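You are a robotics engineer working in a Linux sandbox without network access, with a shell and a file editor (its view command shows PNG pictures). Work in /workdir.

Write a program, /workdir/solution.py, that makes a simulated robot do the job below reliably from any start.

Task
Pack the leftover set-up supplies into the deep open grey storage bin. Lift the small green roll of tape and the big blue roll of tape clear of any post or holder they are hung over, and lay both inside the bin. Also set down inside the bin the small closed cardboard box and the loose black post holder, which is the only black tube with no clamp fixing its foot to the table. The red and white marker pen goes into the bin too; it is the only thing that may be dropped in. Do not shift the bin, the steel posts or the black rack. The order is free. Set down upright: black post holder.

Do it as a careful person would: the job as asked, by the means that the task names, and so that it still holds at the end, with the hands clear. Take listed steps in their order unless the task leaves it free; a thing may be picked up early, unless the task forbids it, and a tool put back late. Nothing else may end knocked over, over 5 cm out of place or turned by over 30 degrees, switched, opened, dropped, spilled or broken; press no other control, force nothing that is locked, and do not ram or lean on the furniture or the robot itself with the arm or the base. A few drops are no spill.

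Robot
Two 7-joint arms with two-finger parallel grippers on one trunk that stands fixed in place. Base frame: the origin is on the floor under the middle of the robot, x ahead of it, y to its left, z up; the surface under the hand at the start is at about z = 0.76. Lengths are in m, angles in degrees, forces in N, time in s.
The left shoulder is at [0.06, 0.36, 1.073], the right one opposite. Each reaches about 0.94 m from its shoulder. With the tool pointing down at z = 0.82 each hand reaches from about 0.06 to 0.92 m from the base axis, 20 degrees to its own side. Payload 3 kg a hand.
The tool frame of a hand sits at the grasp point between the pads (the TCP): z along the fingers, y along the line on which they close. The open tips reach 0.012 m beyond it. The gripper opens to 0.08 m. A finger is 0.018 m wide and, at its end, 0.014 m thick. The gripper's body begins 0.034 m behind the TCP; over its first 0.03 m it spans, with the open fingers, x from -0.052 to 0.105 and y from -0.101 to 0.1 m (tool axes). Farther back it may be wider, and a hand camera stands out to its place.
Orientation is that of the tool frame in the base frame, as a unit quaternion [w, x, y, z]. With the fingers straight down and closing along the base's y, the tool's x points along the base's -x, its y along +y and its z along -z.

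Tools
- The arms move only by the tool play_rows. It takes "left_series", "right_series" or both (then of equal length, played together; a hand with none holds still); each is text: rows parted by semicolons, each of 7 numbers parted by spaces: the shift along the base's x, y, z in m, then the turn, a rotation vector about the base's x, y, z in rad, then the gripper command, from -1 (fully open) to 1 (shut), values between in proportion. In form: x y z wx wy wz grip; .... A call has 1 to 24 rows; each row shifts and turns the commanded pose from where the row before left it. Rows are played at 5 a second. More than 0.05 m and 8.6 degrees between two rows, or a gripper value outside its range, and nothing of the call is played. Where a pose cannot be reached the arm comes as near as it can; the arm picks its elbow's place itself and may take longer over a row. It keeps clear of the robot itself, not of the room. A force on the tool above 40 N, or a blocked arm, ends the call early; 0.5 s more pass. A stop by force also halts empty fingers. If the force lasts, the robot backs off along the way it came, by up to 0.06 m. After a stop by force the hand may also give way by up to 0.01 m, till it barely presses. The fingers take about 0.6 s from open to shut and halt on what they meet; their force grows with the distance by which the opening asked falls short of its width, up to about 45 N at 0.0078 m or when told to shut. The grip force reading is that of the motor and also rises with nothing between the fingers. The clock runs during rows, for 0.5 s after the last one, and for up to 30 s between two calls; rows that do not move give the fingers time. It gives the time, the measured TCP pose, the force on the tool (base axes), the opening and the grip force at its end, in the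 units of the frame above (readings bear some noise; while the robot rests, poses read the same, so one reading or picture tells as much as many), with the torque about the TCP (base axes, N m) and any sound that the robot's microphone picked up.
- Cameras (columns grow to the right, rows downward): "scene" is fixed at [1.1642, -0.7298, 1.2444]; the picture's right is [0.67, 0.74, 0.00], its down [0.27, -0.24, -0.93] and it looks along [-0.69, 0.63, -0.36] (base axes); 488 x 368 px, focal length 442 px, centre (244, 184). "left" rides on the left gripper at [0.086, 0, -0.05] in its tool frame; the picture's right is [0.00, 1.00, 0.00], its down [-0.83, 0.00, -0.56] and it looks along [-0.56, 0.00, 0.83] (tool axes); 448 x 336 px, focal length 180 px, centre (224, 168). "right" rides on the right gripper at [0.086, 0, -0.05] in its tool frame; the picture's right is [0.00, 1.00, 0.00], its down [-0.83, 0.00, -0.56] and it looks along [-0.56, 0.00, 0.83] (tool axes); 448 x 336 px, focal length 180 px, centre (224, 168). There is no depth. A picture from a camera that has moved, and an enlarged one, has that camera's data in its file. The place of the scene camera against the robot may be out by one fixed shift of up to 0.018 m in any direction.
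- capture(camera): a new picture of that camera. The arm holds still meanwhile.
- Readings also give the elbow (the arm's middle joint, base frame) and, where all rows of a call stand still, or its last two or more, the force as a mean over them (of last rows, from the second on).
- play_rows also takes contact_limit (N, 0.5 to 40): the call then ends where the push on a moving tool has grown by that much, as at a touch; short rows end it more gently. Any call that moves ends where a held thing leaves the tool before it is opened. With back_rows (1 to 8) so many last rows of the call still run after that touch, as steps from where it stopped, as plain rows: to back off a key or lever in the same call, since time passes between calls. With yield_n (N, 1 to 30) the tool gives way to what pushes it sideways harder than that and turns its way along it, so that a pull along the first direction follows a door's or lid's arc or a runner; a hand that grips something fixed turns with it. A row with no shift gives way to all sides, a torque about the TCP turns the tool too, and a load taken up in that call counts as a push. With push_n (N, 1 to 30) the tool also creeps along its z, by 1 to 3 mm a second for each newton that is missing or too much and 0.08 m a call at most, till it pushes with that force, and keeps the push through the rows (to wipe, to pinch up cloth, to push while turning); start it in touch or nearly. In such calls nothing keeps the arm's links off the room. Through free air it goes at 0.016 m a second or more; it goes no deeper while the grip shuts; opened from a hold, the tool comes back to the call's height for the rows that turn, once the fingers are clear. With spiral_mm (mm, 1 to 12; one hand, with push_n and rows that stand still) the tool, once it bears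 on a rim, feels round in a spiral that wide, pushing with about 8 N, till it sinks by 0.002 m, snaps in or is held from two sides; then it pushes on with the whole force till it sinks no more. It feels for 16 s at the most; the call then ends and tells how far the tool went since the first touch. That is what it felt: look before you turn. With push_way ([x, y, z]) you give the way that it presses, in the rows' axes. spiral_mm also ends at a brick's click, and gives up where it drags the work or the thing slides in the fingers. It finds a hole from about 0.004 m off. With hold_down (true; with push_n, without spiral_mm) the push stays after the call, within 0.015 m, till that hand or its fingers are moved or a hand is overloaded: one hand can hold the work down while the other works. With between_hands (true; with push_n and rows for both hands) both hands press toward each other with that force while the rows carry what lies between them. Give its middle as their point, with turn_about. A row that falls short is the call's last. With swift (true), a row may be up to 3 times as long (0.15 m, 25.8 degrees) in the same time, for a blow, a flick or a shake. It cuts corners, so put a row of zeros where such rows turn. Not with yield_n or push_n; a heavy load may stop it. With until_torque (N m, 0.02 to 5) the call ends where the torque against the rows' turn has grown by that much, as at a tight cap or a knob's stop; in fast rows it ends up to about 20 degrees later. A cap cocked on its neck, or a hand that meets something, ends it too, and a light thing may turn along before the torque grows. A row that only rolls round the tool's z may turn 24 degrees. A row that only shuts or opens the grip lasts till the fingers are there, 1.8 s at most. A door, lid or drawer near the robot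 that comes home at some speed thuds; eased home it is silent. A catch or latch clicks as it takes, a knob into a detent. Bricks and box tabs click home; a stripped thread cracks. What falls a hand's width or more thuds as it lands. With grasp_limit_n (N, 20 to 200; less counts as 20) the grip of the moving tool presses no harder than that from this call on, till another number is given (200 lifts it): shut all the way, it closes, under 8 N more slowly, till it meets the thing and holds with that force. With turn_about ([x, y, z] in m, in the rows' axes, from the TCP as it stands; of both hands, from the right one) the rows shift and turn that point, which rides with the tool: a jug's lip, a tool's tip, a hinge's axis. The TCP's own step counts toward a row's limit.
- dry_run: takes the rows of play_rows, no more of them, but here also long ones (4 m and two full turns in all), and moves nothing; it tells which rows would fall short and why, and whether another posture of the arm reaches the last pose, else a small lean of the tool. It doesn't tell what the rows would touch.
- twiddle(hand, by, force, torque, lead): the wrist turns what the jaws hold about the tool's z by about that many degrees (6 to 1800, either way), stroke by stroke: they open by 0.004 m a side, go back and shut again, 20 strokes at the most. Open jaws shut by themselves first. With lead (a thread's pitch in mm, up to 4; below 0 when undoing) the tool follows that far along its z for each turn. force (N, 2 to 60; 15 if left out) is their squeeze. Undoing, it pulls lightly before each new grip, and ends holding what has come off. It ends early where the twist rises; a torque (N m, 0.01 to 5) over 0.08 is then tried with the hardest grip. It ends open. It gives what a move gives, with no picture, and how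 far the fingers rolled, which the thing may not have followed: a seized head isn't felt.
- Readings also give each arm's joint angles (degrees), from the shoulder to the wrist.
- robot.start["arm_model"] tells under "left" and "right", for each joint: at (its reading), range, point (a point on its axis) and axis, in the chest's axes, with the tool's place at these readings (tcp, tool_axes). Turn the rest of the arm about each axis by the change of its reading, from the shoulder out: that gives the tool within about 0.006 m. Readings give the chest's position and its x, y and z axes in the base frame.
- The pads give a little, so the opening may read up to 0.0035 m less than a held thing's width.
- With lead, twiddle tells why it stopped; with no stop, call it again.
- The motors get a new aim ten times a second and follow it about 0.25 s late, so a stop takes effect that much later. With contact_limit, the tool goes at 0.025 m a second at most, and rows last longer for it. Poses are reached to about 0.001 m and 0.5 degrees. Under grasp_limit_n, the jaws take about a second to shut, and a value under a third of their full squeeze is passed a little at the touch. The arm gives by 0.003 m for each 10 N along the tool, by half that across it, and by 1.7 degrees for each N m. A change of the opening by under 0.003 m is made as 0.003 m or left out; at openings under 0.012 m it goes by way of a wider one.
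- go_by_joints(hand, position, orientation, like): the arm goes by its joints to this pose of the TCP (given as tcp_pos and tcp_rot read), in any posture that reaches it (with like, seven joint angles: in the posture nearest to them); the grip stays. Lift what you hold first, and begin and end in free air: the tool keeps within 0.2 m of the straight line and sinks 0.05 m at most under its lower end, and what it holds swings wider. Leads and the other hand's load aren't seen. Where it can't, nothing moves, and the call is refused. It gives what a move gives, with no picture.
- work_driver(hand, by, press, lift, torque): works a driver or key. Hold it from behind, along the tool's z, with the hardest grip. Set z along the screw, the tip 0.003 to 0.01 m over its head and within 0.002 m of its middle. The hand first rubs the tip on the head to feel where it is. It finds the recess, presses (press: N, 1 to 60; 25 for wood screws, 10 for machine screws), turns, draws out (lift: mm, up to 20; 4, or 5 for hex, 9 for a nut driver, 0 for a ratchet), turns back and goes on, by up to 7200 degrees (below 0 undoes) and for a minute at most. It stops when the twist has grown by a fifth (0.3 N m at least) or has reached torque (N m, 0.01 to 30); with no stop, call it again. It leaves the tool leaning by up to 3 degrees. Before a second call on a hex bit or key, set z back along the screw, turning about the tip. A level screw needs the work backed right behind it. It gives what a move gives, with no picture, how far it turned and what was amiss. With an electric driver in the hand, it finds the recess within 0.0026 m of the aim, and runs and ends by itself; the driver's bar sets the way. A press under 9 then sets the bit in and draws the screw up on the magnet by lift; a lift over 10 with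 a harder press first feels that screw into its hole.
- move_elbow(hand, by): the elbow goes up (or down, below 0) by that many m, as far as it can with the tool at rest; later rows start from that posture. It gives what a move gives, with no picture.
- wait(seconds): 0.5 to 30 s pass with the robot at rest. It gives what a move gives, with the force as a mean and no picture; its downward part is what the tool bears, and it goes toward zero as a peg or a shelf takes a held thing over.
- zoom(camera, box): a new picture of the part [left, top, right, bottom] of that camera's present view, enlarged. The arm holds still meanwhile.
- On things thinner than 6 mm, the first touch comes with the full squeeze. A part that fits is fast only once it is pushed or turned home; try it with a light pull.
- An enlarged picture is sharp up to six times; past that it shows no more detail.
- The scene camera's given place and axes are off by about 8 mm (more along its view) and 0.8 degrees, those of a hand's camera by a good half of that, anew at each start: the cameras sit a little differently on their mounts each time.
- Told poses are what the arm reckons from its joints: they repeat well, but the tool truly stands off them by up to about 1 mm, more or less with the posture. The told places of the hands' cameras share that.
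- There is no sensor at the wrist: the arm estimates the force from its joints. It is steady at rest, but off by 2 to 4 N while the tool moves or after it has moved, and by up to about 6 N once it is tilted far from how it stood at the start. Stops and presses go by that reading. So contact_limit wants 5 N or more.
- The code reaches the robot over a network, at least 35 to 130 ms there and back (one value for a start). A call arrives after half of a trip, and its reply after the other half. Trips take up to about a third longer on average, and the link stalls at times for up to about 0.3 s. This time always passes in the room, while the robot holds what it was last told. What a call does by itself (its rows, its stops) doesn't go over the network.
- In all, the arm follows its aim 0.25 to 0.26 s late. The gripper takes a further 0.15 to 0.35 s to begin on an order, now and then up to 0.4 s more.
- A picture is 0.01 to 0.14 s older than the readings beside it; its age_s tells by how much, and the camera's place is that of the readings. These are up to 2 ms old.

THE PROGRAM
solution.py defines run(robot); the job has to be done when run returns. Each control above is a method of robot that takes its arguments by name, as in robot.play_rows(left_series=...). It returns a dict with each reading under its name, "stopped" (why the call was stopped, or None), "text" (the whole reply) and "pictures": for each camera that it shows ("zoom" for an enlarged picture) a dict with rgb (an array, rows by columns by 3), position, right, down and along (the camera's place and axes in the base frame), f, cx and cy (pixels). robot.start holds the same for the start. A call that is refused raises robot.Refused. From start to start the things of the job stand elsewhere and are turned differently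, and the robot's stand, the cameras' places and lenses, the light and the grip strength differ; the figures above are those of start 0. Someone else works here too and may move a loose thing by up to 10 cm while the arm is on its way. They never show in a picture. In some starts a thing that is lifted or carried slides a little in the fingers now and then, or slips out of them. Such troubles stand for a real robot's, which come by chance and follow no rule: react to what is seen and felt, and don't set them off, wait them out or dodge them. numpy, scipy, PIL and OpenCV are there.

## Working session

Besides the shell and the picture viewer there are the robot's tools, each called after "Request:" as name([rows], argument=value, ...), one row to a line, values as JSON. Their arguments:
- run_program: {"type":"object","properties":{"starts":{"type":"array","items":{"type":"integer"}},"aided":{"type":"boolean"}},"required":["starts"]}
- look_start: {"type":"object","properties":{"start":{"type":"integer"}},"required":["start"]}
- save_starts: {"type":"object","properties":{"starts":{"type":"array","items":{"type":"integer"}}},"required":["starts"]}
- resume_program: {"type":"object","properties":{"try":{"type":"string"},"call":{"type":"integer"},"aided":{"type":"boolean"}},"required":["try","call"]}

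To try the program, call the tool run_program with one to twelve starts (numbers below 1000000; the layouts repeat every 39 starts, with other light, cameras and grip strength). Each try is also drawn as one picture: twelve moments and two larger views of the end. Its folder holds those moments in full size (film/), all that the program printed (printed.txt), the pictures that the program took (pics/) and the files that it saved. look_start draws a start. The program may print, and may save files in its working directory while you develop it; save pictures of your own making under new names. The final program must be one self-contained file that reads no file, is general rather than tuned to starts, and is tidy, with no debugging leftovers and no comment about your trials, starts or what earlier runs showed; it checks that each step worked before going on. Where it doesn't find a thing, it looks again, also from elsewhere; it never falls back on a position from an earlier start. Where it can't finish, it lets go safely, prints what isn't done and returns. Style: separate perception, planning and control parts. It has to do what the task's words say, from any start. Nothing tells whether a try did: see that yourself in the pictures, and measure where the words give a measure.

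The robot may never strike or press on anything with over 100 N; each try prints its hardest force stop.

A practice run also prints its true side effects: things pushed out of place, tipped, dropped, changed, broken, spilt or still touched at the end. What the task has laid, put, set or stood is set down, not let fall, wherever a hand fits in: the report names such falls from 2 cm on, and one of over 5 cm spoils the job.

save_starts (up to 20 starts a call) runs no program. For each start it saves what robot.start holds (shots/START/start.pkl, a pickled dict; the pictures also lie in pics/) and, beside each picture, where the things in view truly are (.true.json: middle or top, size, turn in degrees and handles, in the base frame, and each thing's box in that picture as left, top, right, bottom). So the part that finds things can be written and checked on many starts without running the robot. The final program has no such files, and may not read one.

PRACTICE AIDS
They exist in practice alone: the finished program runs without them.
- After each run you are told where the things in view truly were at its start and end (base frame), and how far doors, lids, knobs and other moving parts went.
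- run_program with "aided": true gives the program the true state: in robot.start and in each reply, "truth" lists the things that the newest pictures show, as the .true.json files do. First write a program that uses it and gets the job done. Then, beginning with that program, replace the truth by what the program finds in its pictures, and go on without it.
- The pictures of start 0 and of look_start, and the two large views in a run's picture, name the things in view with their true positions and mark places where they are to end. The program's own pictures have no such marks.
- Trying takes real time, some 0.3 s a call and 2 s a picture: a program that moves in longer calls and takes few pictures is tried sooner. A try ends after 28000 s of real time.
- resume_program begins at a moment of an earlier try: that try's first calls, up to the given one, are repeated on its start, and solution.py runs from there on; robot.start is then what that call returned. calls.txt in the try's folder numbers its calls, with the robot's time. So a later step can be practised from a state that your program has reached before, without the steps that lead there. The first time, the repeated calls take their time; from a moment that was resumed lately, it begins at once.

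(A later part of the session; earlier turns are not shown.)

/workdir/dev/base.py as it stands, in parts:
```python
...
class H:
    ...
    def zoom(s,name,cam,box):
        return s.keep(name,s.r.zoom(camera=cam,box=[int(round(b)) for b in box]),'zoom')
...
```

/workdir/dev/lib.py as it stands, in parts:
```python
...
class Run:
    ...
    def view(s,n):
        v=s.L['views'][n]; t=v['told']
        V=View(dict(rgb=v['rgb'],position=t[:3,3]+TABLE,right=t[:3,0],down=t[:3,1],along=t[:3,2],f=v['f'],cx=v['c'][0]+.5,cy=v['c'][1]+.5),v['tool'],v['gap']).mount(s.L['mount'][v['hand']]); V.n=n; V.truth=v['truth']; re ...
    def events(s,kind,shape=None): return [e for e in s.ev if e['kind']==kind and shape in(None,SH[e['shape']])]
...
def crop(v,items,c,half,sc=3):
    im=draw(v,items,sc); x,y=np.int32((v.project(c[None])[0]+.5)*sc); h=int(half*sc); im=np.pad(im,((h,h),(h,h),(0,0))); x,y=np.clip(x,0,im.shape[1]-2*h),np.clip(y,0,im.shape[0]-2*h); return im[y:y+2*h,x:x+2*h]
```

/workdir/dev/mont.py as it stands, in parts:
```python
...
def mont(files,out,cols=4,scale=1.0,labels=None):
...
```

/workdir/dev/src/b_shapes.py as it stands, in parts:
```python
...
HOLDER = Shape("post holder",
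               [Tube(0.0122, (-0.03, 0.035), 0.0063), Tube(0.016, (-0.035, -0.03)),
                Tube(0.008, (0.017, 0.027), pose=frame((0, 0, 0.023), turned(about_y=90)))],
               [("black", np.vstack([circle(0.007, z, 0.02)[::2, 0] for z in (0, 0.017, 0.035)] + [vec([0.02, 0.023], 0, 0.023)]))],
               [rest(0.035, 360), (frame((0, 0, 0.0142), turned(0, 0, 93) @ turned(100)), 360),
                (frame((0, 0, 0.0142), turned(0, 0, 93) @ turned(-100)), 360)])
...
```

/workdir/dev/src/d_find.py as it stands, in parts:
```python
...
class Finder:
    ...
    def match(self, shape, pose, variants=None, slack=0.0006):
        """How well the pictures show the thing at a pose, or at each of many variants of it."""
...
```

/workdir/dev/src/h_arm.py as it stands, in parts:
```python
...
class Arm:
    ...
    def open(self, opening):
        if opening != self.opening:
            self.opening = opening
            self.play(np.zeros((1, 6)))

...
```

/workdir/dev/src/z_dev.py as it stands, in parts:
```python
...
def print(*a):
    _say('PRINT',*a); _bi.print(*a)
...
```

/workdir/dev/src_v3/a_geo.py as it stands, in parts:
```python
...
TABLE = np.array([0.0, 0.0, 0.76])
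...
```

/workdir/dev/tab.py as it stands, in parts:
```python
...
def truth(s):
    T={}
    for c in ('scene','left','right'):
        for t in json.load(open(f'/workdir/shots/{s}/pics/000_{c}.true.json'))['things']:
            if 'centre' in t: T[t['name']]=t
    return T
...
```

```bash
cd /workdir/runs; echo == 123; grep -v "   search" 020_start123/log.txt | cut -c1-200 | sed -n '91,200p' | grep -E "PICK|PLACE|STOP|TOUCH|PRINT|SEEK|TEXT|SETT"; for s in 122 126 127 128 129; do echo "=== $s"; grep -v "   search" 020_start$s/log.txt | cut -c1-200 | grep -E "PICK|PLACE|STOP|TOUCH|PRINT|SEEK|FORCED|SETT|leant|shut"; done
```

```text
== 123
[364 767s 212c]    SEEK post holder [64, 65, 66] 0.98 [0.676, -0.118, 0.054] err [99.1, 150.4, 36.8] yaw -2.3 tilt 89/79
[372 793s 229c]    SEEK post holder [67, 68, 69] 1.02 [0.572, -0.268, 0.022] err [1.5, 5.2, 6.8] yaw -97.2 tilt 78/79
[372 793s 231c] PICK post holder right 34.7  [0.578, -0.268, 0.025] [-2.0, 5.0, 0.0]
[388 838s 232c] PLACE post holder inf
[388 838s 232c] PRINT post holder: it cannot be set down there as it is held
[389 840s 232c] PLACE table post holder inf
[389 840s 232c] PRINT post holder: it cannot be set down there as it is held
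[390 841s 233c] PLACE lying table post holder 3.2 tool [0.195, 0.04, 0.021] [180.0, -6.0, -0.0] rest [0.2, 0.04, 0.016] fall -0
[397 855s 233c] STOP play_rows stopped in row 13 (right hand): the force on the tool changed by as much as was asked; the commanded pose now  [-1.2, 0.4, -0.7]
[397 855s 233c]    TOUCH off [-0.2, -0.4, 11.7] F [-1.2, 0.4, -0.7] gap 0.0248
[400 862s 234c] PLACE lying table post holder 3.2 tool [0.196, 0.038, 0.022] [-150.0, -6.0, -0.0] rest [0.2, 0.04, 0.016] fall -0
[406 874s 234c] STOP play_rows stopped in row 14 (right hand): the force on the tool changed by as much as was asked; the commanded pose now  [0.7, 0.0, -0.2]
[406 874s 234c]    TOUCH off [-1.3, -0.8, 10.9] F [0.7, 0.0, -0.2] gap 0.0246
[409 880s 234c] PLACE lying table post holder 3.2 tool [0.198, 0.036, 0.022] [-120.0, -7.0, 0.0] rest [0.2, 0.04, 0.016] fall -0
[415 892s 235c] STOP play_rows stopped in row 14 (right hand): the force on the tool changed by as much as was asked; the commanded pose now  [0.7, -0.9, 2.1]
[415 892s 235c]    TOUCH off [-0.4, 0.2, 10.6] F [0.7, -0.9, 2.1] gap 0.0246
[418 899s 235c] PLACE lying table post holder 3.4 tool [0.196, 0.042, 0.022] [150.0, -8.0, 0.0] rest [0.2, 0.04, 0.016] fall 0
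[425 913s 236c] STOP play_rows stopped in row 14 (right hand): the force on the tool changed by as much as was asked; the commanded pose now  [0.9, -0.6, -1.8]
[425 913s 236c]    TOUCH off [-0.2, 0.2, 10.7] F [0.9, -0.6, -1.8] gap 0.0246
[438 932s 254c]    SEEK post holder [77, 78, 79] 0.91 [0.607, -0.281, 0.02] err [-5.1, 3.4, 3.0] yaw -89.9 tilt 77/79
[438 932s 256c] PICK post holder right 27.3  [0.607, -0.281, 0.025] [64.0, -12.0, 0.0]
[455 981s 257c] PLACE post holder inf
[455 981s 257c] PRINT post holder: it cannot be set down there as it is held
[456 983s 258c] PLACE table post holder 3.9 tool [0.184, 0.038, 0.038] [-30.0, 65.0, -0.0] rest [0.18, 0.04, 0.035] fall 2
[464 1000s 258c] STOP play_rows stopped in row 14 (right hand): the force on the tool changed by as much as was asked; the commanded pose now  [1.9, 0.6, 0.4]
[464 1000s 258c]    TOUCH off [0.4, 0.7, 1.3] F [1.9, 0.6, 0.4] gap 0.0248
[465 1001s 258c] STOP wait stopped (right hand): the force on the tool passed its limit at 79 N (the readings are from after the stop); t [1.8, 3.5, 3.3]
[476 1017s 261c] PICK post holder right 1.0  [0.614, -0.256, 0.061] [-42.0, 20.0, -0.0]
[491 1046s 264c] PLACE post holder 0.6 tool [-0.048, -0.063, 0.065] [6.0, 20.0, -0.0] rest [-0.048, -0.07, 0.039] fall 0
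[498 1060s 265c] STOP play_rows stopped in row 14 (right hand): the force on the tool changed by as much as was asked; the commanded pose now  [-2.2, 1.0, -0.1]
[498 1060s 265c]    TOUCH off [0.3, -0.1, 2.6] F [-2.2, 1.0, -0.1] gap 0.0396
[511 1079s 267c] SETTLED post holder [91, 92, 93] 1.06 [-0.047, -0.068, 0.039] err [0.9, -1.7, -0.2] yaw -11.0 tilt 0/0 doubts []
[514 1089s 267c] PRINT Not done: green tape, blue tape, box, marker pen
=== 122
[ 53  96s  40c] PICK post holder left 1.0  [0.617, 0.149, 0.061] [-102.0, 12.0, 0.0]
[ 67 123s  42c]    shut 0.0388 24.3
[ 70 129s  42c] FORCED DROP post holder rise at [0.61, 0.15, 0.169] bin [-0.024, -0.29]
[ 73 133s  42c] PRINT post holder: forced: the held thing left the tool
[ 88 156s  60c]    SEEK post holder [21, 22, 23] 1.09 [0.615, 0.144, 0.028] err [0.7, 0.6, 0.2] yaw -29.4 tilt 69/68
[ 88 156s  61c] PICK post holder right 28.8  [0.593, 0.154, 0.041] [-4.0, -12.0, 0.0]
[ 99 195s  62c]    shut 0.0389 23.5
[105 204s  63c] PLACE post holder inf
[105 204s  63c] PRINT post holder: it cannot be set down there as it is held
[106 206s  63c] PLACE table post holder 5.9 tool [0.085, -0.193, 0.062] [-0.0, 62.0, 3.0] rest [0.08, -0.2, 0.035] fall -0
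[112 214s  64c] PLACE table post holder 5.8 tool [-0.059, 0.208, 0.063] [30.0, 56.0, 0.0] rest [-0.06, 0.2, 0.035] fall 1
[114 220s  64c] STOP go_by_joints stopped (right hand): the arm was blocked (forearm on something outside); the commanded pose is now the measur [1.6, 1.6, -0.8]
[114 220s  64c] TEXT ] the right forearm leant on something, up to 128 N chest position: [0.0001, 0.0 [-36.3, 39.4, 68.9, 127.5, -149.4, 31.4, -62.8]
[115 223s  64c] PRINT post holder: stopped (right hand): the arm was blocked (forearm on something outside); the commanded pose is now the measured one
[116 224s  64c] PLACE lying table post holder inf
[116 224s  64c] PRINT post holder: it cannot be set down there as it is held
[134 257s  82c]    SEEK post holder [28, 29, 30] 1.08 [0.616, 0.146, 0.028] err [0.5, 1.2, 0.9] yaw -26.7 tilt 70/68
[134 257s  83c] PICK post holder right 28.8  [0.594, 0.155, 0.041] [-4.0, -12.0, 0.0]
[145 296s  84c]    shut 0.0388 23.6
[151 305s  84c] PLACE post holder inf
[151 305s  84c] PRINT post holder: it cannot be set down there as it is held
[152 307s  85c] PLACE table post holder 5.9 tool [0.084, -0.193, 0.062] [-0.0, 63.0, 4.0] rest [0.08, -0.2, 0.035] fall -0
[158 315s  85c] PLACE table post holder 5.9 tool [0.084, -0.193, 0.063] [-0.0, 59.0, 1.0] rest [0.08, -0.2, 0.035] fall 0
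[162 319s  86c] PLACE table post holder 5.9 tool [-0.058, 0.209, 0.064] [30.0, 57.0, -0.0] rest [-0.06, 0.2, 0.035] fall 1
[164 324s  86c] STOP go_by_joints stopped (right hand): the arm was blocked (forearm on something outside); the commanded pose is now the measur [0.6, 0.8, -2.2]
[164 324s  86c] TEXT ] the right forearm leant on something, up to 74 N chest position: [0.0002, -0.0 [-39.0, 32.7, 67.7, 129.7, -136.7, 38.2, -59.0]
[165 327s  86c] PRINT post holder: stopped (right hand): the arm was blocked (forearm on something outside); the commanded pose is now the measured one
[166 328s  86c] PLACE lying table post holder inf
[166 328s  86c] PRINT post holder: it cannot be set down there as it is held
[172 345s  87c] STOP play_rows stopped in row 19 (right hand): the force on the tool changed by as much as was asked; the commanded pose now  [1.2, 1.7, 0.8]
[172 345s  87c]    TOUCH off [0.4, 0.3, 3.8] F [1.2, 1.7, 0.8] gap 0.0382
[184 362s 103c]    SEEK post holder [36, 37, 38] 1.10 [0.617, 0.148, 0.028] err [1.1, 1.2, 1.1] yaw -23.8 tilt 71/69
[184 362s 103c] PICK post holder right 28.8  [0.595, 0.157, 0.041] [-4.0, -12.0, 0.0]
[195 398s 104c]    shut 0.0384 23.6
[201 407s 105c] PLACE post holder inf
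[201 407s 105c] PRINT post holder: it cannot be set down there as it is held
[202 408s 105c] PLACE table post holder 5.9 tool [0.085, -0.193, 0.061] [-0.0, 58.0, -0.0] rest [0.08, -0.2, 0.035] fall 0
[210 425s 105c] STOP play_rows stopped in row 14 (right hand): the force on the tool changed by as much as was asked; the commanded pose now  [1.9, 1.7, -0.4]
[210 425s 105c]    TOUCH off [-0.1, 0.4, 3.5] F [1.9, 1.7, -0.4] gap 0.0382
[224 447s 109c] PICK post holder right 2.7  [0.516, 0.054, 0.061] [97.0, 12.0, 0.0]
[234 466s 111c]    shut 0.0257 23.7
[239 474s 112c] PLACE post holder 2.7 tool [0.039, -0.07, 0.065] [180.0, 11.0, 0.0] rest [0.038, -0.07, 0.039] fall 0
[246 488s 113c] STOP play_rows stopped in row 14 (right hand): the force on the tool changed by as much as was asked; the commanded pose now  [0.8, 0.8, 1.0]
[246 488s 113c]    TOUCH off [-0.1, 0.7, 1.9] F [0.8, 0.8, 1.0] gap 0.0253
[260 507s 115c] SETTLED post holder [50, 51, 52] 1.21 [0.039, -0.071, 0.039] err [0.4, 1.1, -0.2] yaw -8.6 tilt 0/0 doubts []
[263 514s 115c] PRINT Not done: green tape, blue tape, box, marker pen
=== 126
[ 54  96s  39c] PICK post holder left 1.0  [0.617, 0.149, 0.061] [-102.0, 12.0, 0.0]
[ 68 121s  41c]    shut 0.0391 24.6
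[ 73 128s  42c] PLACE post holder 1.4 tool [-0.048, -0.064, 0.081] [2.0, 12.0, -1.0] rest [-0.045, -0.07, 0.039] fall 0
[ 74 131s  42c] FORCED DROP post holder travel at [0.554, 0.039, 0.188] bin [0.019, 0.105]
[ 77 135s  42c] PRINT post holder: forced: the held thing left the tool
[ 87 148s  59c]    SEEK post holder [22, 23, 24] 0.95 [0.568, 0.03, 0.04] err [-6.6, -1.2, 3.5] yaw -146.7 tilt 27/31
[ 87 148s  60c] PICK post holder None inf cramped
[ 95 175s  78c]    SEEK post holder [25, 26, 27] 0.92 [0.468, -0.174, 0.018] err [-103.0, -208.2, -18.9] yaw -93.6 tilt 89/31
[ 95 175s  79c] PICK post holder None inf cramped
[ 98 198s  79c] PRINT Not done: green tape, post holder, blue tape, box, marker pen
=== 127
[ 57 105s  41c] PICK post holder left 1.0  [0.618, 0.2, 0.061] [-90.0, 12.0, 0.0]
[ 67 125s  42c]    shut 0.0385 38.5
[ 70 132s  42c] FORCED DROP post holder rise at [0.611, 0.2, 0.186] bin [0.12, 0.285]
[ 73 136s  42c] PRINT post holder: forced: the held thing left the tool
[ 84 153s  61c]    SEEK post holder [21, 22, 23] 0.81 [0.441, 0.095, 0.031] err [-206.3, -81.2, 1.7] yaw -78.2 tilt 10/56
[ 92 182s  79c]    SEEK post holder [24, 25, 26] 0.92 [0.647, 0.171, 0.027] err [-4.1, -4.1, -2.4] yaw -120.4 tilt 70/56
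[ 99 208s  97c]    SEEK post holder [27, 28, 29] 0.99 [0.646, 0.169, 0.032] err [1.2, 1.9, 1.6] yaw 54.1 tilt 53/56
[ 99 208s  98c] PICK post holder left 4.9  [0.666, 0.164, 0.052] [146.0, -12.0, 0.0]
[110 246s  98c]    shut 0.0253 38.8
[111 248s  98c] PRINT post holder: the fingers did not close on it
[121 262s 117c]    SEEK post holder [32, 33, 34] 0.96 [0.623, -0.015, 0.03] err [-29.5, -191.8, 2.9] yaw -165.1 tilt 72/58
[121 262s 117c] PICK post holder left 9.0  [0.666, 0.166, 0.052] [144.0, -12.0, 0.0]
[130 297s 118c] PRINT post holder: it is no longer where it was
[140 311s 137c]    SEEK post holder [37, 38, 39] 1.05 [0.644, 0.173, 0.034] err [0.2, 1.7, 2.7] yaw 42.6 tilt 61/58
[140 311s 138c] PICK post holder left 9.0  [0.666, 0.166, 0.052] [144.0, -12.0, 0.0]
[149 346s 138c] PRINT post holder: it is no longer where it was
[159 361s 153c]    SEEK post holder [42, 43, 44] 0.99 [0.621, -0.027, 0.015] err [-32.7, -203.4, -14.2] yaw -168.3 tilt 89/58
[159 361s 154c] PICK post holder left 9.0  [0.666, 0.167, 0.052] [144.0, -12.0, 0.0]
[170 396s 155c]    shut 0.0256 39.3
[171 398s 155c] PRINT post holder: the fingers did not close on it
[181 411s 173c]    SEEK post holder [47, 48, 49] 1.01 [0.643, 0.171, 0.032] err [-0.3, 1.7, 3.2] yaw 48.1 tilt 58/58
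[181 411s 175c] PICK post holder left 14.0 cramped [0.656, 0.17, 0.044] [141.0, -27.0, 0.0]
[188 446s 175c] PRINT post holder: it is no longer where it was
[198 460s 194c]    SEEK post holder [51, 52, 53] 1.06 [0.643, 0.17, 0.03] err [1.1, -0.2, -0.8] yaw 30.0 tilt 58/58
[198 460s 195c] PICK post holder left 28.0  [0.656, 0.169, 0.042] [-42.0, 5.0, 0.0]
[207 493s 195c]    shut 0.025 39.3
[208 494s 195c] PRINT post holder: the fingers did not close on it
[218 508s 197c] PICK post holder left 28.6  [0.664, 0.162, 0.048] [-44.0, 5.0, 0.0]
[228 529s 198c]    shut 0.0379 39.2
[234 538s 198c] PLACE post holder inf
[234 538s 198c] PRINT post holder: it cannot be set down there as it is held
[235 540s 198c] PLACE table post holder 5.5 tool [0.007, 0.204, 0.061] [-90.0, -52.0, -0.0] rest [0.0, 0.2, 0.035] fall 0
[240 546s 199c] PLACE table post holder inf
[240 546s 199c] PRINT post holder: it cannot be set down there as it is held
[241 548s 199c] PLACE lying table post holder 5.5 tool [0.02, 0.218, 0.02] [30.0, 26.0, 6.0] rest [0.0, 0.2, 0.016] fall 0
[249 566s 200c] STOP play_rows stopped in row 14 (left hand): the force on the tool changed by as much as was asked; the commanded pose now l [0.7, 1.4, 1.7]
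[249 566s 200c]    TOUCH off [0.5, -0.0, 3.9] F [0.7, 1.4, 1.7] gap 0.0375
[266 593s 217c]    SEEK post holder [64, 65, 66] 0.97 [0.522, 0.084, 0.014] err [0.5, -0.7, 1.2] yaw 180.0 tilt 87/93
[266 593s 219c] PICK post holder left 29.3  [0.534, 0.107, 0.021] [47.0, 33.0, 0.0]
[280 636s 219c]    shut 0.0384 39.3
[286 646s 220c] PLACE post holder inf
[286 646s 220c] PRINT post holder: it cannot be set down there as it is held
[287 648s 220c] PLACE table post holder 6.0 tool [0.01, 0.222, 0.06] [-120.0, -57.0, 1.0] rest [0.0, 0.22, 0.035] fall -0
[295 666s 221c] STOP play_rows stopped in row 14 (left hand): the force on the tool changed by as much as was asked; the commanded pose now l [-0.9, 1.3, -0.7]
[295 666s 221c]    TOUCH off [-0.5, -0.4, 5.1] F [-0.9, 1.3, -0.7] gap 0.0384
[312 692s 225c] PICK post holder left 1.1  [0.522, 0.101, 0.061] [58.0, 20.0, 0.0]
[326 720s 226c]    shut 0.0391 39.2
[331 728s 227c] PLACE post holder 0.3 tool [0.051, -0.065, 0.068] [178.0, 20.0, -2.0] rest [0.048, -0.07, 0.039] fall 0
[352 763s 230c] SETTLED post holder [78, 79, 80] 1.10 [0.053, -0.071, 0.039] err [2.9, 0.9, 0.0] yaw -12.9 tilt 1/0 doubts []
[355 770s 231c] PRINT Not done: green tape, blue tape, box, marker pen
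=== 128
[ 51  96s  41c] PICK post holder left 1.3  [0.667, 0.098, 0.061] [75.0, 12.0, 0.0]
[ 65 124s  43c]    shut 0.0391 36.5
[ 67 127s  43c] FORCED DROP post holder lift at [0.661, 0.099, 0.078] bin [0.195, -0.13]
[ 70 131s  43c]    TOUCH off [-0.3, 0.2, 7.1] F [-0.7, -0.1, 0.8] gap 0.0
[ 70 131s  43c] PRINT post holder: forced: the held thing left the tool
[ 80 145s  60c]    SEEK post holder [21, 22, 23] 0.97 [0.716, 0.077, 0.037] err [-1.3, 1.2, 2.0] yaw 90.3 tilt 89/90
[ 87 170s  78c]    SEEK post holder [24, 25, 26] 0.97 [0.716, 0.078, 0.038] err [-0.6, -0.1, 7.7] yaw 94.0 tilt 88/90
[ 87 170s  81c] PICK post holder left 33.2  [0.716, 0.077, 0.042] [-151.0, 5.0, 0.0]
[ 97 208s  82c]    shut 0.0244 37.0
[103 217s  82c] PLACE post holder inf
[103 217s  82c] PRINT post holder: it cannot be set down there as it is held
[104 219s  82c] PLACE table post holder inf
[104 219s  82c] PRINT post holder: it cannot be set down there as it is held
[105 220s  83c] PLACE lying table post holder 6.2 tool [0.3, -0.201, 0.021] [120.0, 5.0, 0.0] rest [0.3, -0.2, 0.016] fall -0
[111 232s  84c] STOP play_rows stopped in row 14 (left hand): the force on the tool changed by as much as was asked; the commanded pose now l [-0.1, 0.5, 0.2]
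[111 232s  84c]    TOUCH off [1.0, 0.1, 10.9] F [-0.1, 0.5, 0.2] gap 0.0244
[114 238s  84c] PLACE lying table post holder 6.2 tool [0.3, -0.199, 0.021] [-60.0, 5.0, 0.0] rest [0.3, -0.2, 0.016] fall 0
[121 254s  85c] STOP play_rows stopped in row 14 (left hand): the force on the tool changed by as much as was asked; the commanded pose now l [-0.4, 0.5, 0.8]
[121 254s  85c]    TOUCH off [-0.0, -0.3, 10.7] F [-0.4, 0.5, 0.8] gap 0.0244
[124 260s  85c] PLACE lying table post holder 6.3 tool [0.3, -0.08, 0.021] [180.0, 5.0, 0.0] rest [0.3, -0.08, 0.016] fall -0
[131 275s  85c] STOP play_rows stopped in row 13 (left hand): the force on the tool changed by as much as was asked; the commanded pose now l [-0.6, -0.8, -0.3]
[131 275s  85c]    TOUCH off [0.1, 1.0, 10.8] F [-0.6, -0.8, -0.3] gap 0.0244
[148 300s 104c]    SEEK post holder [33, 34, 35] 0.95 [0.579, 0.186, 0.014] err [0.5, -1.0, 1.2] yaw 177.2 tilt 87/93
[148 300s 109c] PICK post holder left 26.5  [0.578, 0.186, 0.021] [107.0, 46.0, 0.0]
[162 348s 109c]    shut 0.0246 37.1
[168 357s 110c] PLACE post holder inf
[168 357s 110c] PRINT post holder: it cannot be set down there as it is held
[169 359s 110c] PLACE table post holder 6.2 tool [0.302, -0.199, 0.039] [180.0, -47.0, 1.0] rest [0.3, -0.2, 0.035] fall 0
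[175 369s 111c] PLACE table post holder 6.2 tool [0.308, -0.2, 0.04] [-180.0, -47.0, -1.0] rest [0.3, -0.2, 0.035] fall -0
[194 401s 116c] PICK post holder left 2.3  [0.697, 0.223, 0.061] [-81.0, 12.0, 0.0]
[204 421s 117c]    shut 0.0389 37.4
[209 429s 118c] PLACE post holder 2.4 tool [0.045, -0.066, 0.068] [178.0, 12.0, -0.0] rest [0.045, -0.059, 0.039] fall 2
[229 462s 122c] SETTLED post holder [48, 49, 50] 1.19 [0.044, -0.057, 0.039] err [-1.0, -1.0, -0.0] yaw -9.8 tilt 0/0 doubts []
[233 471s 122c] PRINT Not done: green tape, blue tape, box, marker pen
=== 129
[ 54 100s  39c] PICK post holder left 1.0  [0.666, 0.149, 0.061] [-100.0, 12.0, 0.0]
[ 63 119s  41c]    shut 0.0387 34.7
[ 68 127s  42c] PLACE post holder 1.2 tool [-0.045, -0.063, 0.067] [2.0, 12.0, 0.0] rest [-0.044, -0.07, 0.039] fall 0
[ 69 129s  42c] FORCED DROP post holder travel at [0.66, 0.132, 0.202] bin [-0.045, -0.256]
[ 72 133s  42c] PRINT post holder: forced: the held thing left the tool
[ 81 145s  58c]    SEEK post holder [22, 23, 24] 1.05 [0.663, 0.117, 0.029] err [-1.1, -0.5, -1.0] yaw -18.4 tilt 67/66
[ 81 145s  59c] PICK post holder right 29.3  [0.66, 0.094, 0.043] [62.0, -12.0, 0.0]
[ 95 184s  60c]    shut 0.0384 34.9
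[101 193s  61c] PLACE post holder 0.4 tool [0.051, -0.061, 0.087] [180.0, 44.0, 0.0] rest [0.048, -0.07, 0.039] fall -0
[106 199s  62c] PLACE post holder inf
[106 199s  62c] PRINT post holder: it cannot be set down there as it is held
[107 201s  62c] PLACE table post holder 2.5 tool [0.114, 0.304, 0.061] [-150.0, 60.0, 0.0] rest [0.12, 0.3, 0.035] fall 0
[115 215s  62c] STOP play_rows stopped in row 14 (right hand): the force on the tool changed by as much as was asked; the commanded pose now  [-1.6, -0.6, 1.2]
[115 215s  62c]    TOUCH off [-0.5, 0.9, 4.6] F [-1.6, -0.6, 1.2] gap 0.0384
[129 236s  72c]    SEEK post holder [30, 31, 32] 1.20 [0.555, -0.442, 0.035] err [0.0, -0.5, 0.0] yaw -3.4 tilt 0/0
[129 236s  72c] PICK post holder right 1.0  [0.559, -0.448, 0.061] [35.0, 12.0, -0.0]
[138 260s  74c]    shut 0.0387 35.3
[143 267s  75c] PLACE post holder 1.0 tool [0.045, -0.063, 0.066] [178.0, 12.0, -0.0] rest [0.045, -0.07, 0.039] fall -0
[150 283s  76c] STOP play_rows stopped in row 14 (right hand): the force on the tool changed by as much as was asked; the commanded pose now  [-0.3, 0.1, 0.1]
[150 283s  76c]    TOUCH off [0.1, 0.3, 1.7] F [-0.3, 0.1, 0.1] gap 0.0387
[164 302s  79c] SETTLED post holder [37, 38, 39] 1.17 [0.046, -0.071, 0.038] err [-0.7, -0.7, -0.9] yaw -8.0 tilt 0/0 doubts []
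[167 310s  79c] PRINT Not done: green tape, blue tape, box, marker pen
```

```bash
cd /workdir/runs/020_start123; ls; sed -n '455,470p' calls.txt | cut -c1-420; cat ../020_start122/calls.txt | sed -n '106,116p' | cut -c1-330
```

```text
calls.txt
film
film.png
log.pkl
log.txt
pics
printed.txt
solution.py
455 980.9 s capture
456 982.7 s wait
457 985.4 s go_by_joints
458 987.2 s go_by_joints
459 989.2 s go_by_joints
460 990.3 s play_rows
461 991.4 s wait
462 991.5 s capture
463 995.9 s play_rows
464 999.7 s play_rows
465 1000.9 s wait
466 1002.5 s play_rows
467 1004.3 s play_rows
468 1006.8 s play_rows
469 1008.9 s go_by_joints
470 1009.1 s capture
106 205.8 s wait
107 208.4 s go_by_joints
108 210.2 s go_by_joints
109 212.5 s go_by_joints
110 213.3 s play_rows
111 214.3 s wait
112 214.4 s capture
113 216.3 s play_rows
114 220.0 s go_by_joints
115 222.6 s go_by_joints
116 223.7 s wait
```

```bash
cd /workdir; cat > solution.py <<'E'
from PIL import Image
def run(robot):
    print(robot.start['text'][:1500])
    for k in range(3):
        r=robot.wait(seconds=1.5 if k==0 else .5); print(r['stopped'],r['right_tcp_pos'],r['right_force'],r['right_joint angles'],r['right_elbow'])
        if k==0: print(r['text'][:700])
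    r=robot.capture(camera='scene')
    r=robot.zoom(camera='scene',box=[0,100,300,330])
E
```

```text
(no output)
```

Request:
resume_program(try="020_start123", call=464, aided=true)

```text
start 123: the program ran to its end; ended at 1004 s after 5 calls; force stops 1, the hardest at 79 N; side effects: deck holder is still touched; picture: runs/021_start123/film.png
truly, at the start (base frame, m): masking tape middle [0.62, 0.133, 0.772], turned -90.0 degrees; parts bin top [0.565, -0.082, 0.764], turned -88.0 degrees; short screw box middle [0.523, -0.415, 0.785], turned -129.0 degrees; insulating tape middle [0.76, 0.335, 0.784], turned -90.0 degrees; tall post holder middle [0.615, 0.15, 0.795], turned -90.0 degrees; marker pen middle [0.661, 0.266, 0.769], turned 47.0 degrees; parts bin middle [0.565, -0.082, 0.822], turned -88.0 degrees; upper mirror knob middle [0.767, 0.118, 0.862], turned to 0.0 degrees (shut 0.0, open 120.0); lower mirror knob middle [0.791, 0.142, 0.828], turned to 0.0 degrees (shut 0.0, open 120.0); hex key middle [0.735, -0.19, 0.762], turned -90.0 degrees; waveplate lever middle [0.814, -0.079, 0.854], turned to -0.0 degrees (shut 0.0, open 46.0); beam shutter middle [0.81, -0.342, 0.865], slid to 0.0 (shut 0.0, open 0.025); long optical post middle [0.76, 0.329, 0.803], turned -90.0 degrees; short optical post middle [0.76, 0.29, 0.791], turned -90.0 degrees; filter wheel middle [0.834, -0.268, 0.845], turned to 0.0 degrees (shut 0.0, open 270.0); cured mirror middle [0.733, -0.05, 0.768], turned -98.0 degrees
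truly, at the end (base frame, m): masking tape middle [0.62, 0.133, 0.772], turned -90.0 degrees; insulating tape middle [0.76, 0.335, 0.784], turned -90.0 degrees; tall post holder middle [0.612, -0.258, 0.799], turned -28.0 degrees; marker pen middle [0.661, 0.266, 0.769], turned 47.0 degrees; parts bin middle [0.565, -0.082, 0.822], turned -88.0 degrees; hex key middle [0.735, -0.19, 0.762], turned -90.0 degrees; beam shutter middle [0.81, -0.342, 0.865], slid to 0.0 (shut 0.0, open 0.025); filter wheel middle [0.834, -0.268, 0.845], turned to 0.0 degrees (shut 0.0, open 270.0); cured mirror middle [0.733, -0.05, 0.768], turned -98.0 degrees; waveplate lever middle [0.814, -0.079, 0.854], turned to -0.0 degrees (shut 0.0, open 46.0); beam block on its post middle [0.97, -0.26, 0.825], turned 0.0 degrees; red filter on its post middle [0.97, -0.335, 0.822], turned 0.0 degrees; grey filter on its post middle [0.97, -0.41, 0.822], turned 0.0 degrees; upper mirror knob middle [0.767, 0.118, 0.862], turned to 0.0 degrees (shut 0.0, open 120.0); lower mirror knob middle [0.791, 0.142, 0.828], turned to 0.0 degrees (shut 0.0, open 120.0)
truly, parts that move: upper mirror knob turns from 0 (shut) to 120 (open) degrees: 0 at the start, 0 to 0 on the way, 0 at the end; lower mirror knob turns from 0 (shut) to 120 (open) degrees: 0 at the start, 0 to 0 on the way, 0 at the end; waveplate lever turns from 0 (shut) to 46 (open) degrees: -0 at the start, -0 to -0 on the way, -0 at the end; beam shutter slides from 0 (shut) to 25 (open) mm: 0 at the start, 0 to 0 on the way, 0 at the end; filter wheel turns from 0 (shut) to 270 (open) degrees: 0 at the start, 0 to 0 on the way, 0 at the end; laser key switch turns from 0 (shut) to 90 (open) degrees: 0 at the start, 0 to 0 on the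 way, 0 at the end; pump laser shutter slides from 0 (shut) to 40 (open) mm: 40 at the start, 40 to 40 on the way, 40 at the end
time_s: 999.7
left_tcp_pos: [0.36, 0.3601, 1.3598]
left_tcp_rot: [0.0, 0.0, 1.0, -0.001]
left_force: [1.1, 0.0, -0.1]
left_ft_torque: [-0.04, 0.09, 0.01]
left_finger_gap: 0.061
left_gripper_force: 0.1
left_joint angles: [0.0, -38.0, 0.0, 110.5, 0.1, 107.5, 0.0]
left_elbow: [-0.069, 0.3601, 1.373]
right_tcp_pos: [0.6085, -0.2642, 0.7967]
right_tcp_rot: [-0.28, 0.723, 0.436, 0.457]
right_force: [1.9, 0.6, 0.4]
right_ft_torque: [-0.13, 0.3, -0.12]
right_finger_gap: 0.0248
right_gripper_force: 24.9
right_joint angles: [23.5, 36.8, -27.1, 127.8, 111.7, 71.3, 25.6]
right_elbow: [0.3029, -0.295, 1.2821]
right joints allow a turn about the tool's z of: [90.0, -270.0]
chest position: [-0.0, 0.0, 1.0731]
chest axes: [[1.0, 0.0, 0.0], [0.0, 1.0, -0.0001], [0.0, 0.0001, 1.0]]
stopped in row 14 (right hand): the force on the tool changed by as much as was asked; the commanded pose now lies on the row's line, as far along as the tool got
stopped (right hand): the force on the tool passed its limit at 79 N (the readings are from after the stop); the commanded pose is now the measured one [0.6081, -0.2659, 0.7967] [1.8, 3.5, 3.3] [23.9, 36.5, -27.3, 128.1, 111.6, 70.4, 26.1] [0.301, -0.295, 1.2842]
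time_s: 1000.9
left_tcp_pos: [0.3606, 0.3591, 1.3594]
left_tcp_rot: [-0.001, 0.0, 1.0, -0.001]
left_force: [2.0, 0.1, -1.7]
left_mean force: [0.89, 0.13, 0.18]
left_ft_torque: [0.0, 0.26, 0.03]
left_finger_gap: 0.061
left_gripper_force: 0.1
left_joint angles: [0.0, -37.9, 0.0, 110.5, 0.1, 107.5, 0.0]
left_elbow: [-0.069, 0.3601, 1.373]
right_tcp_pos: [0.6081, -0.2659, 0.7967]
right_tcp_rot: [-0.277, 0.728, 0.434, 0.453]
right_force: [1.8, 3.5, 3.3]
right_mean force: [-0.26, 0.9, 3.1]
right_ft_torque: [-0.28, 0.32, -0.3]
right_finger_gap: 0.0246
right_gripper_force: 24.3
right_joint angles: [23.9, 36.5, -27.3, 128.1, 111.6, 70.4, 26.1]
right_elbow: [0.301, -0.295, 1.2842]
chest position: [0.0
None [0.6079, -0.2656, 0.7957] [0.8, 0.3, 0.4] [23.5, 36.8, -27.1, 127.9, 111.7, 71.0, 25.9] [0.303, -0.2952, 1.2821]
None [0.6079, -0.2654, 0.796] [1.1, 1.5, -0.5] [23.6, 36.7, -27.1, 127.9, 111.7, 70.9, 25.9] [0.3021, -0.2952, 1.2821]
```

```bash
cd /workdir/runs/021_start123; ls pics film; cat printed.txt | tail -5 | cut -c1-300
```

```text
film:
00_0s.png
01_24s.png
02_87s.png
03_119s.png
04_149s.png
05_223s.png
06_313s.png
07_404s.png
08_518s.png
09_655s.png
10_904s.png
11_1004s.png

pics:
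516_scene.json
516_scene.png
517_zoom.json
517_zoom.png
right_joint angles: [23.9, 36.5, -27.3, 128.1, 111.6, 70.4, 26.1]
right_elbow: [0.301, -0.295, 1.2842]
chest position: [0.0
None [0.6079, -0.2656, 0.7957] [0.8, 0.3, 0.4] [23.5, 36.8, -27.1, 127.9, 111.7, 71.0, 25.9] [0.303, -0.2952, 1.2821]
None [0.6079, -0.2654, 0.796] [1.1, 1.5, -0.5] [23.6, 36.7, -27.1, 127.9, 111.7, 70.9, 25.9] [0.3021, -0.2952, 1.2821]
```

View /workdir/runs/021_start123/pics/516_scene.png

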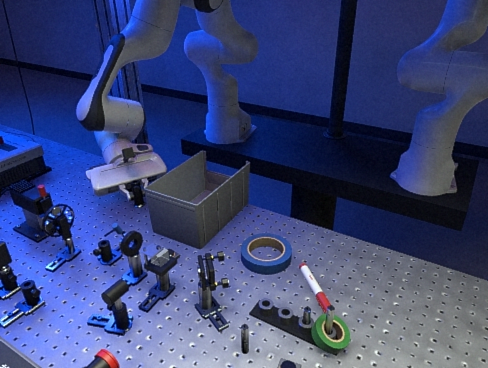

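View /workdir/runs/021_start123/pics/517_zoom.png

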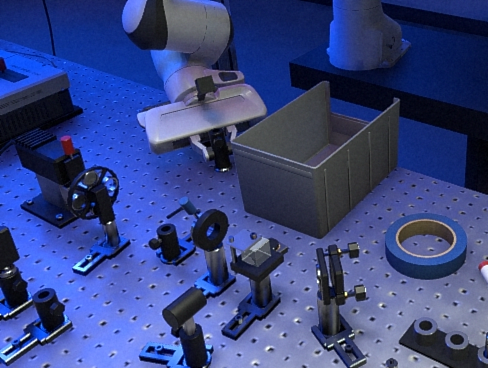

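```bash
cd /workdir/runs; python - <<'E'
import glob,re
for d in sorted(glob.glob('01[4-7]_*')):
    try: L=open(d+'/log.txt').read().splitlines()
    except OSError: continue
    t0=None; n=0; out=[]
    for l in L:
        m=re.match(r'\[ *(\d+) +(\d+)s',l)
        if not m: continue
        if 'PICK' in l: sh=l.split('PICK ')[1][:6]
        if '   shut' in l: t0=int(m[2]); c0=int(m[1]); n+=1; last=''
        if 'in_hand' in l: last+='L'
        if 'PRINT' in l and ('left the tool' in l or 'slipped' in l): out.append('%s +%ds +%dc %s'%(sh,int(m[2])-t0,int(m[1])-c0,last))
    print(d,n,out)
E
```

```text
014_start10 5 []
014_start16 5 []
015_start10 6 []
015_start25 4 []
015_start3 7 ['blue t +2s +2c ']
016_start25 0 []
017_start102 6 ['post h +22s +12c LL', 'blue t +8s +4c ']
017_start103 5 []
017_start105 5 []
017_start109 4 []
017_start111 5 []
017_start116 5 []
017_start78 5 []
017_start79 5 ['post h +19s +12c LL']
017_start82 6 ['green  +15s +8c L']
017_start86 8 ['blue t +4s +2c ', 'blue t +2s +2c ', 'blue t +8s +4c ']
017_start93 12 ['post h +3s +2c ', 'blue t +5s +2c ', 'post h +3s +2c ', 'post h +3s +2c ']
017_start98 5 []
```

```bash
cd /workdir/dev; cat > r7.py <<'E'
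from lib import *
ims=[]
for d,k in (('020_start119',1),('020_start119',2),('020_start123',2),('020_start123',3),('020_start127',2),('020_start126',0)):
    R=Run(d); e=R.events('seek',HOLDER)[k]
    for n in e['views']:
        v=R.view(n); c=np.array(v.truth['post holder']['centre'])-TABLE
        ims+= [crop(v,[],c,36,3),crop(v,[(HOLDER,e['found'])],c,36,3)]
mont(ims,'v/a.png',6)
E
cat mont.py; python r7.py
```

```text
import sys
from PIL import Image, ImageDraw
def mont(files,out,cols=4,scale=1.0,labels=None):
    ims=[Image.open(f).convert('RGB') if isinstance(f,str) else Image.fromarray(f) for f in files]
    w=int(max(i.width for i in ims)*scale);h=int(max(i.height for i in ims)*scale)
    rows=(len(ims)+cols-1)//cols
    M=Image.new('RGB',(w*cols,h*rows))
    for k,i in enumerate(ims):
        i=i.resize((int(i.width*scale),int(i.height*scale)),Image.LANCZOS)
        d=ImageDraw.Draw(i); d.text((3,3),str(labels[k]) if labels else str(k),fill=(255,255,0))
        M.paste(i,((k%cols)*w,(k//cols)*h))
    M.save(out)
if __name__=='__main__':
    mont(sys.argv[4:],sys.argv[1],int(sys.argv[2]),float(sys.argv[3]),labels=[f.split('/')[-1] for f in sys.argv[4:]])
```

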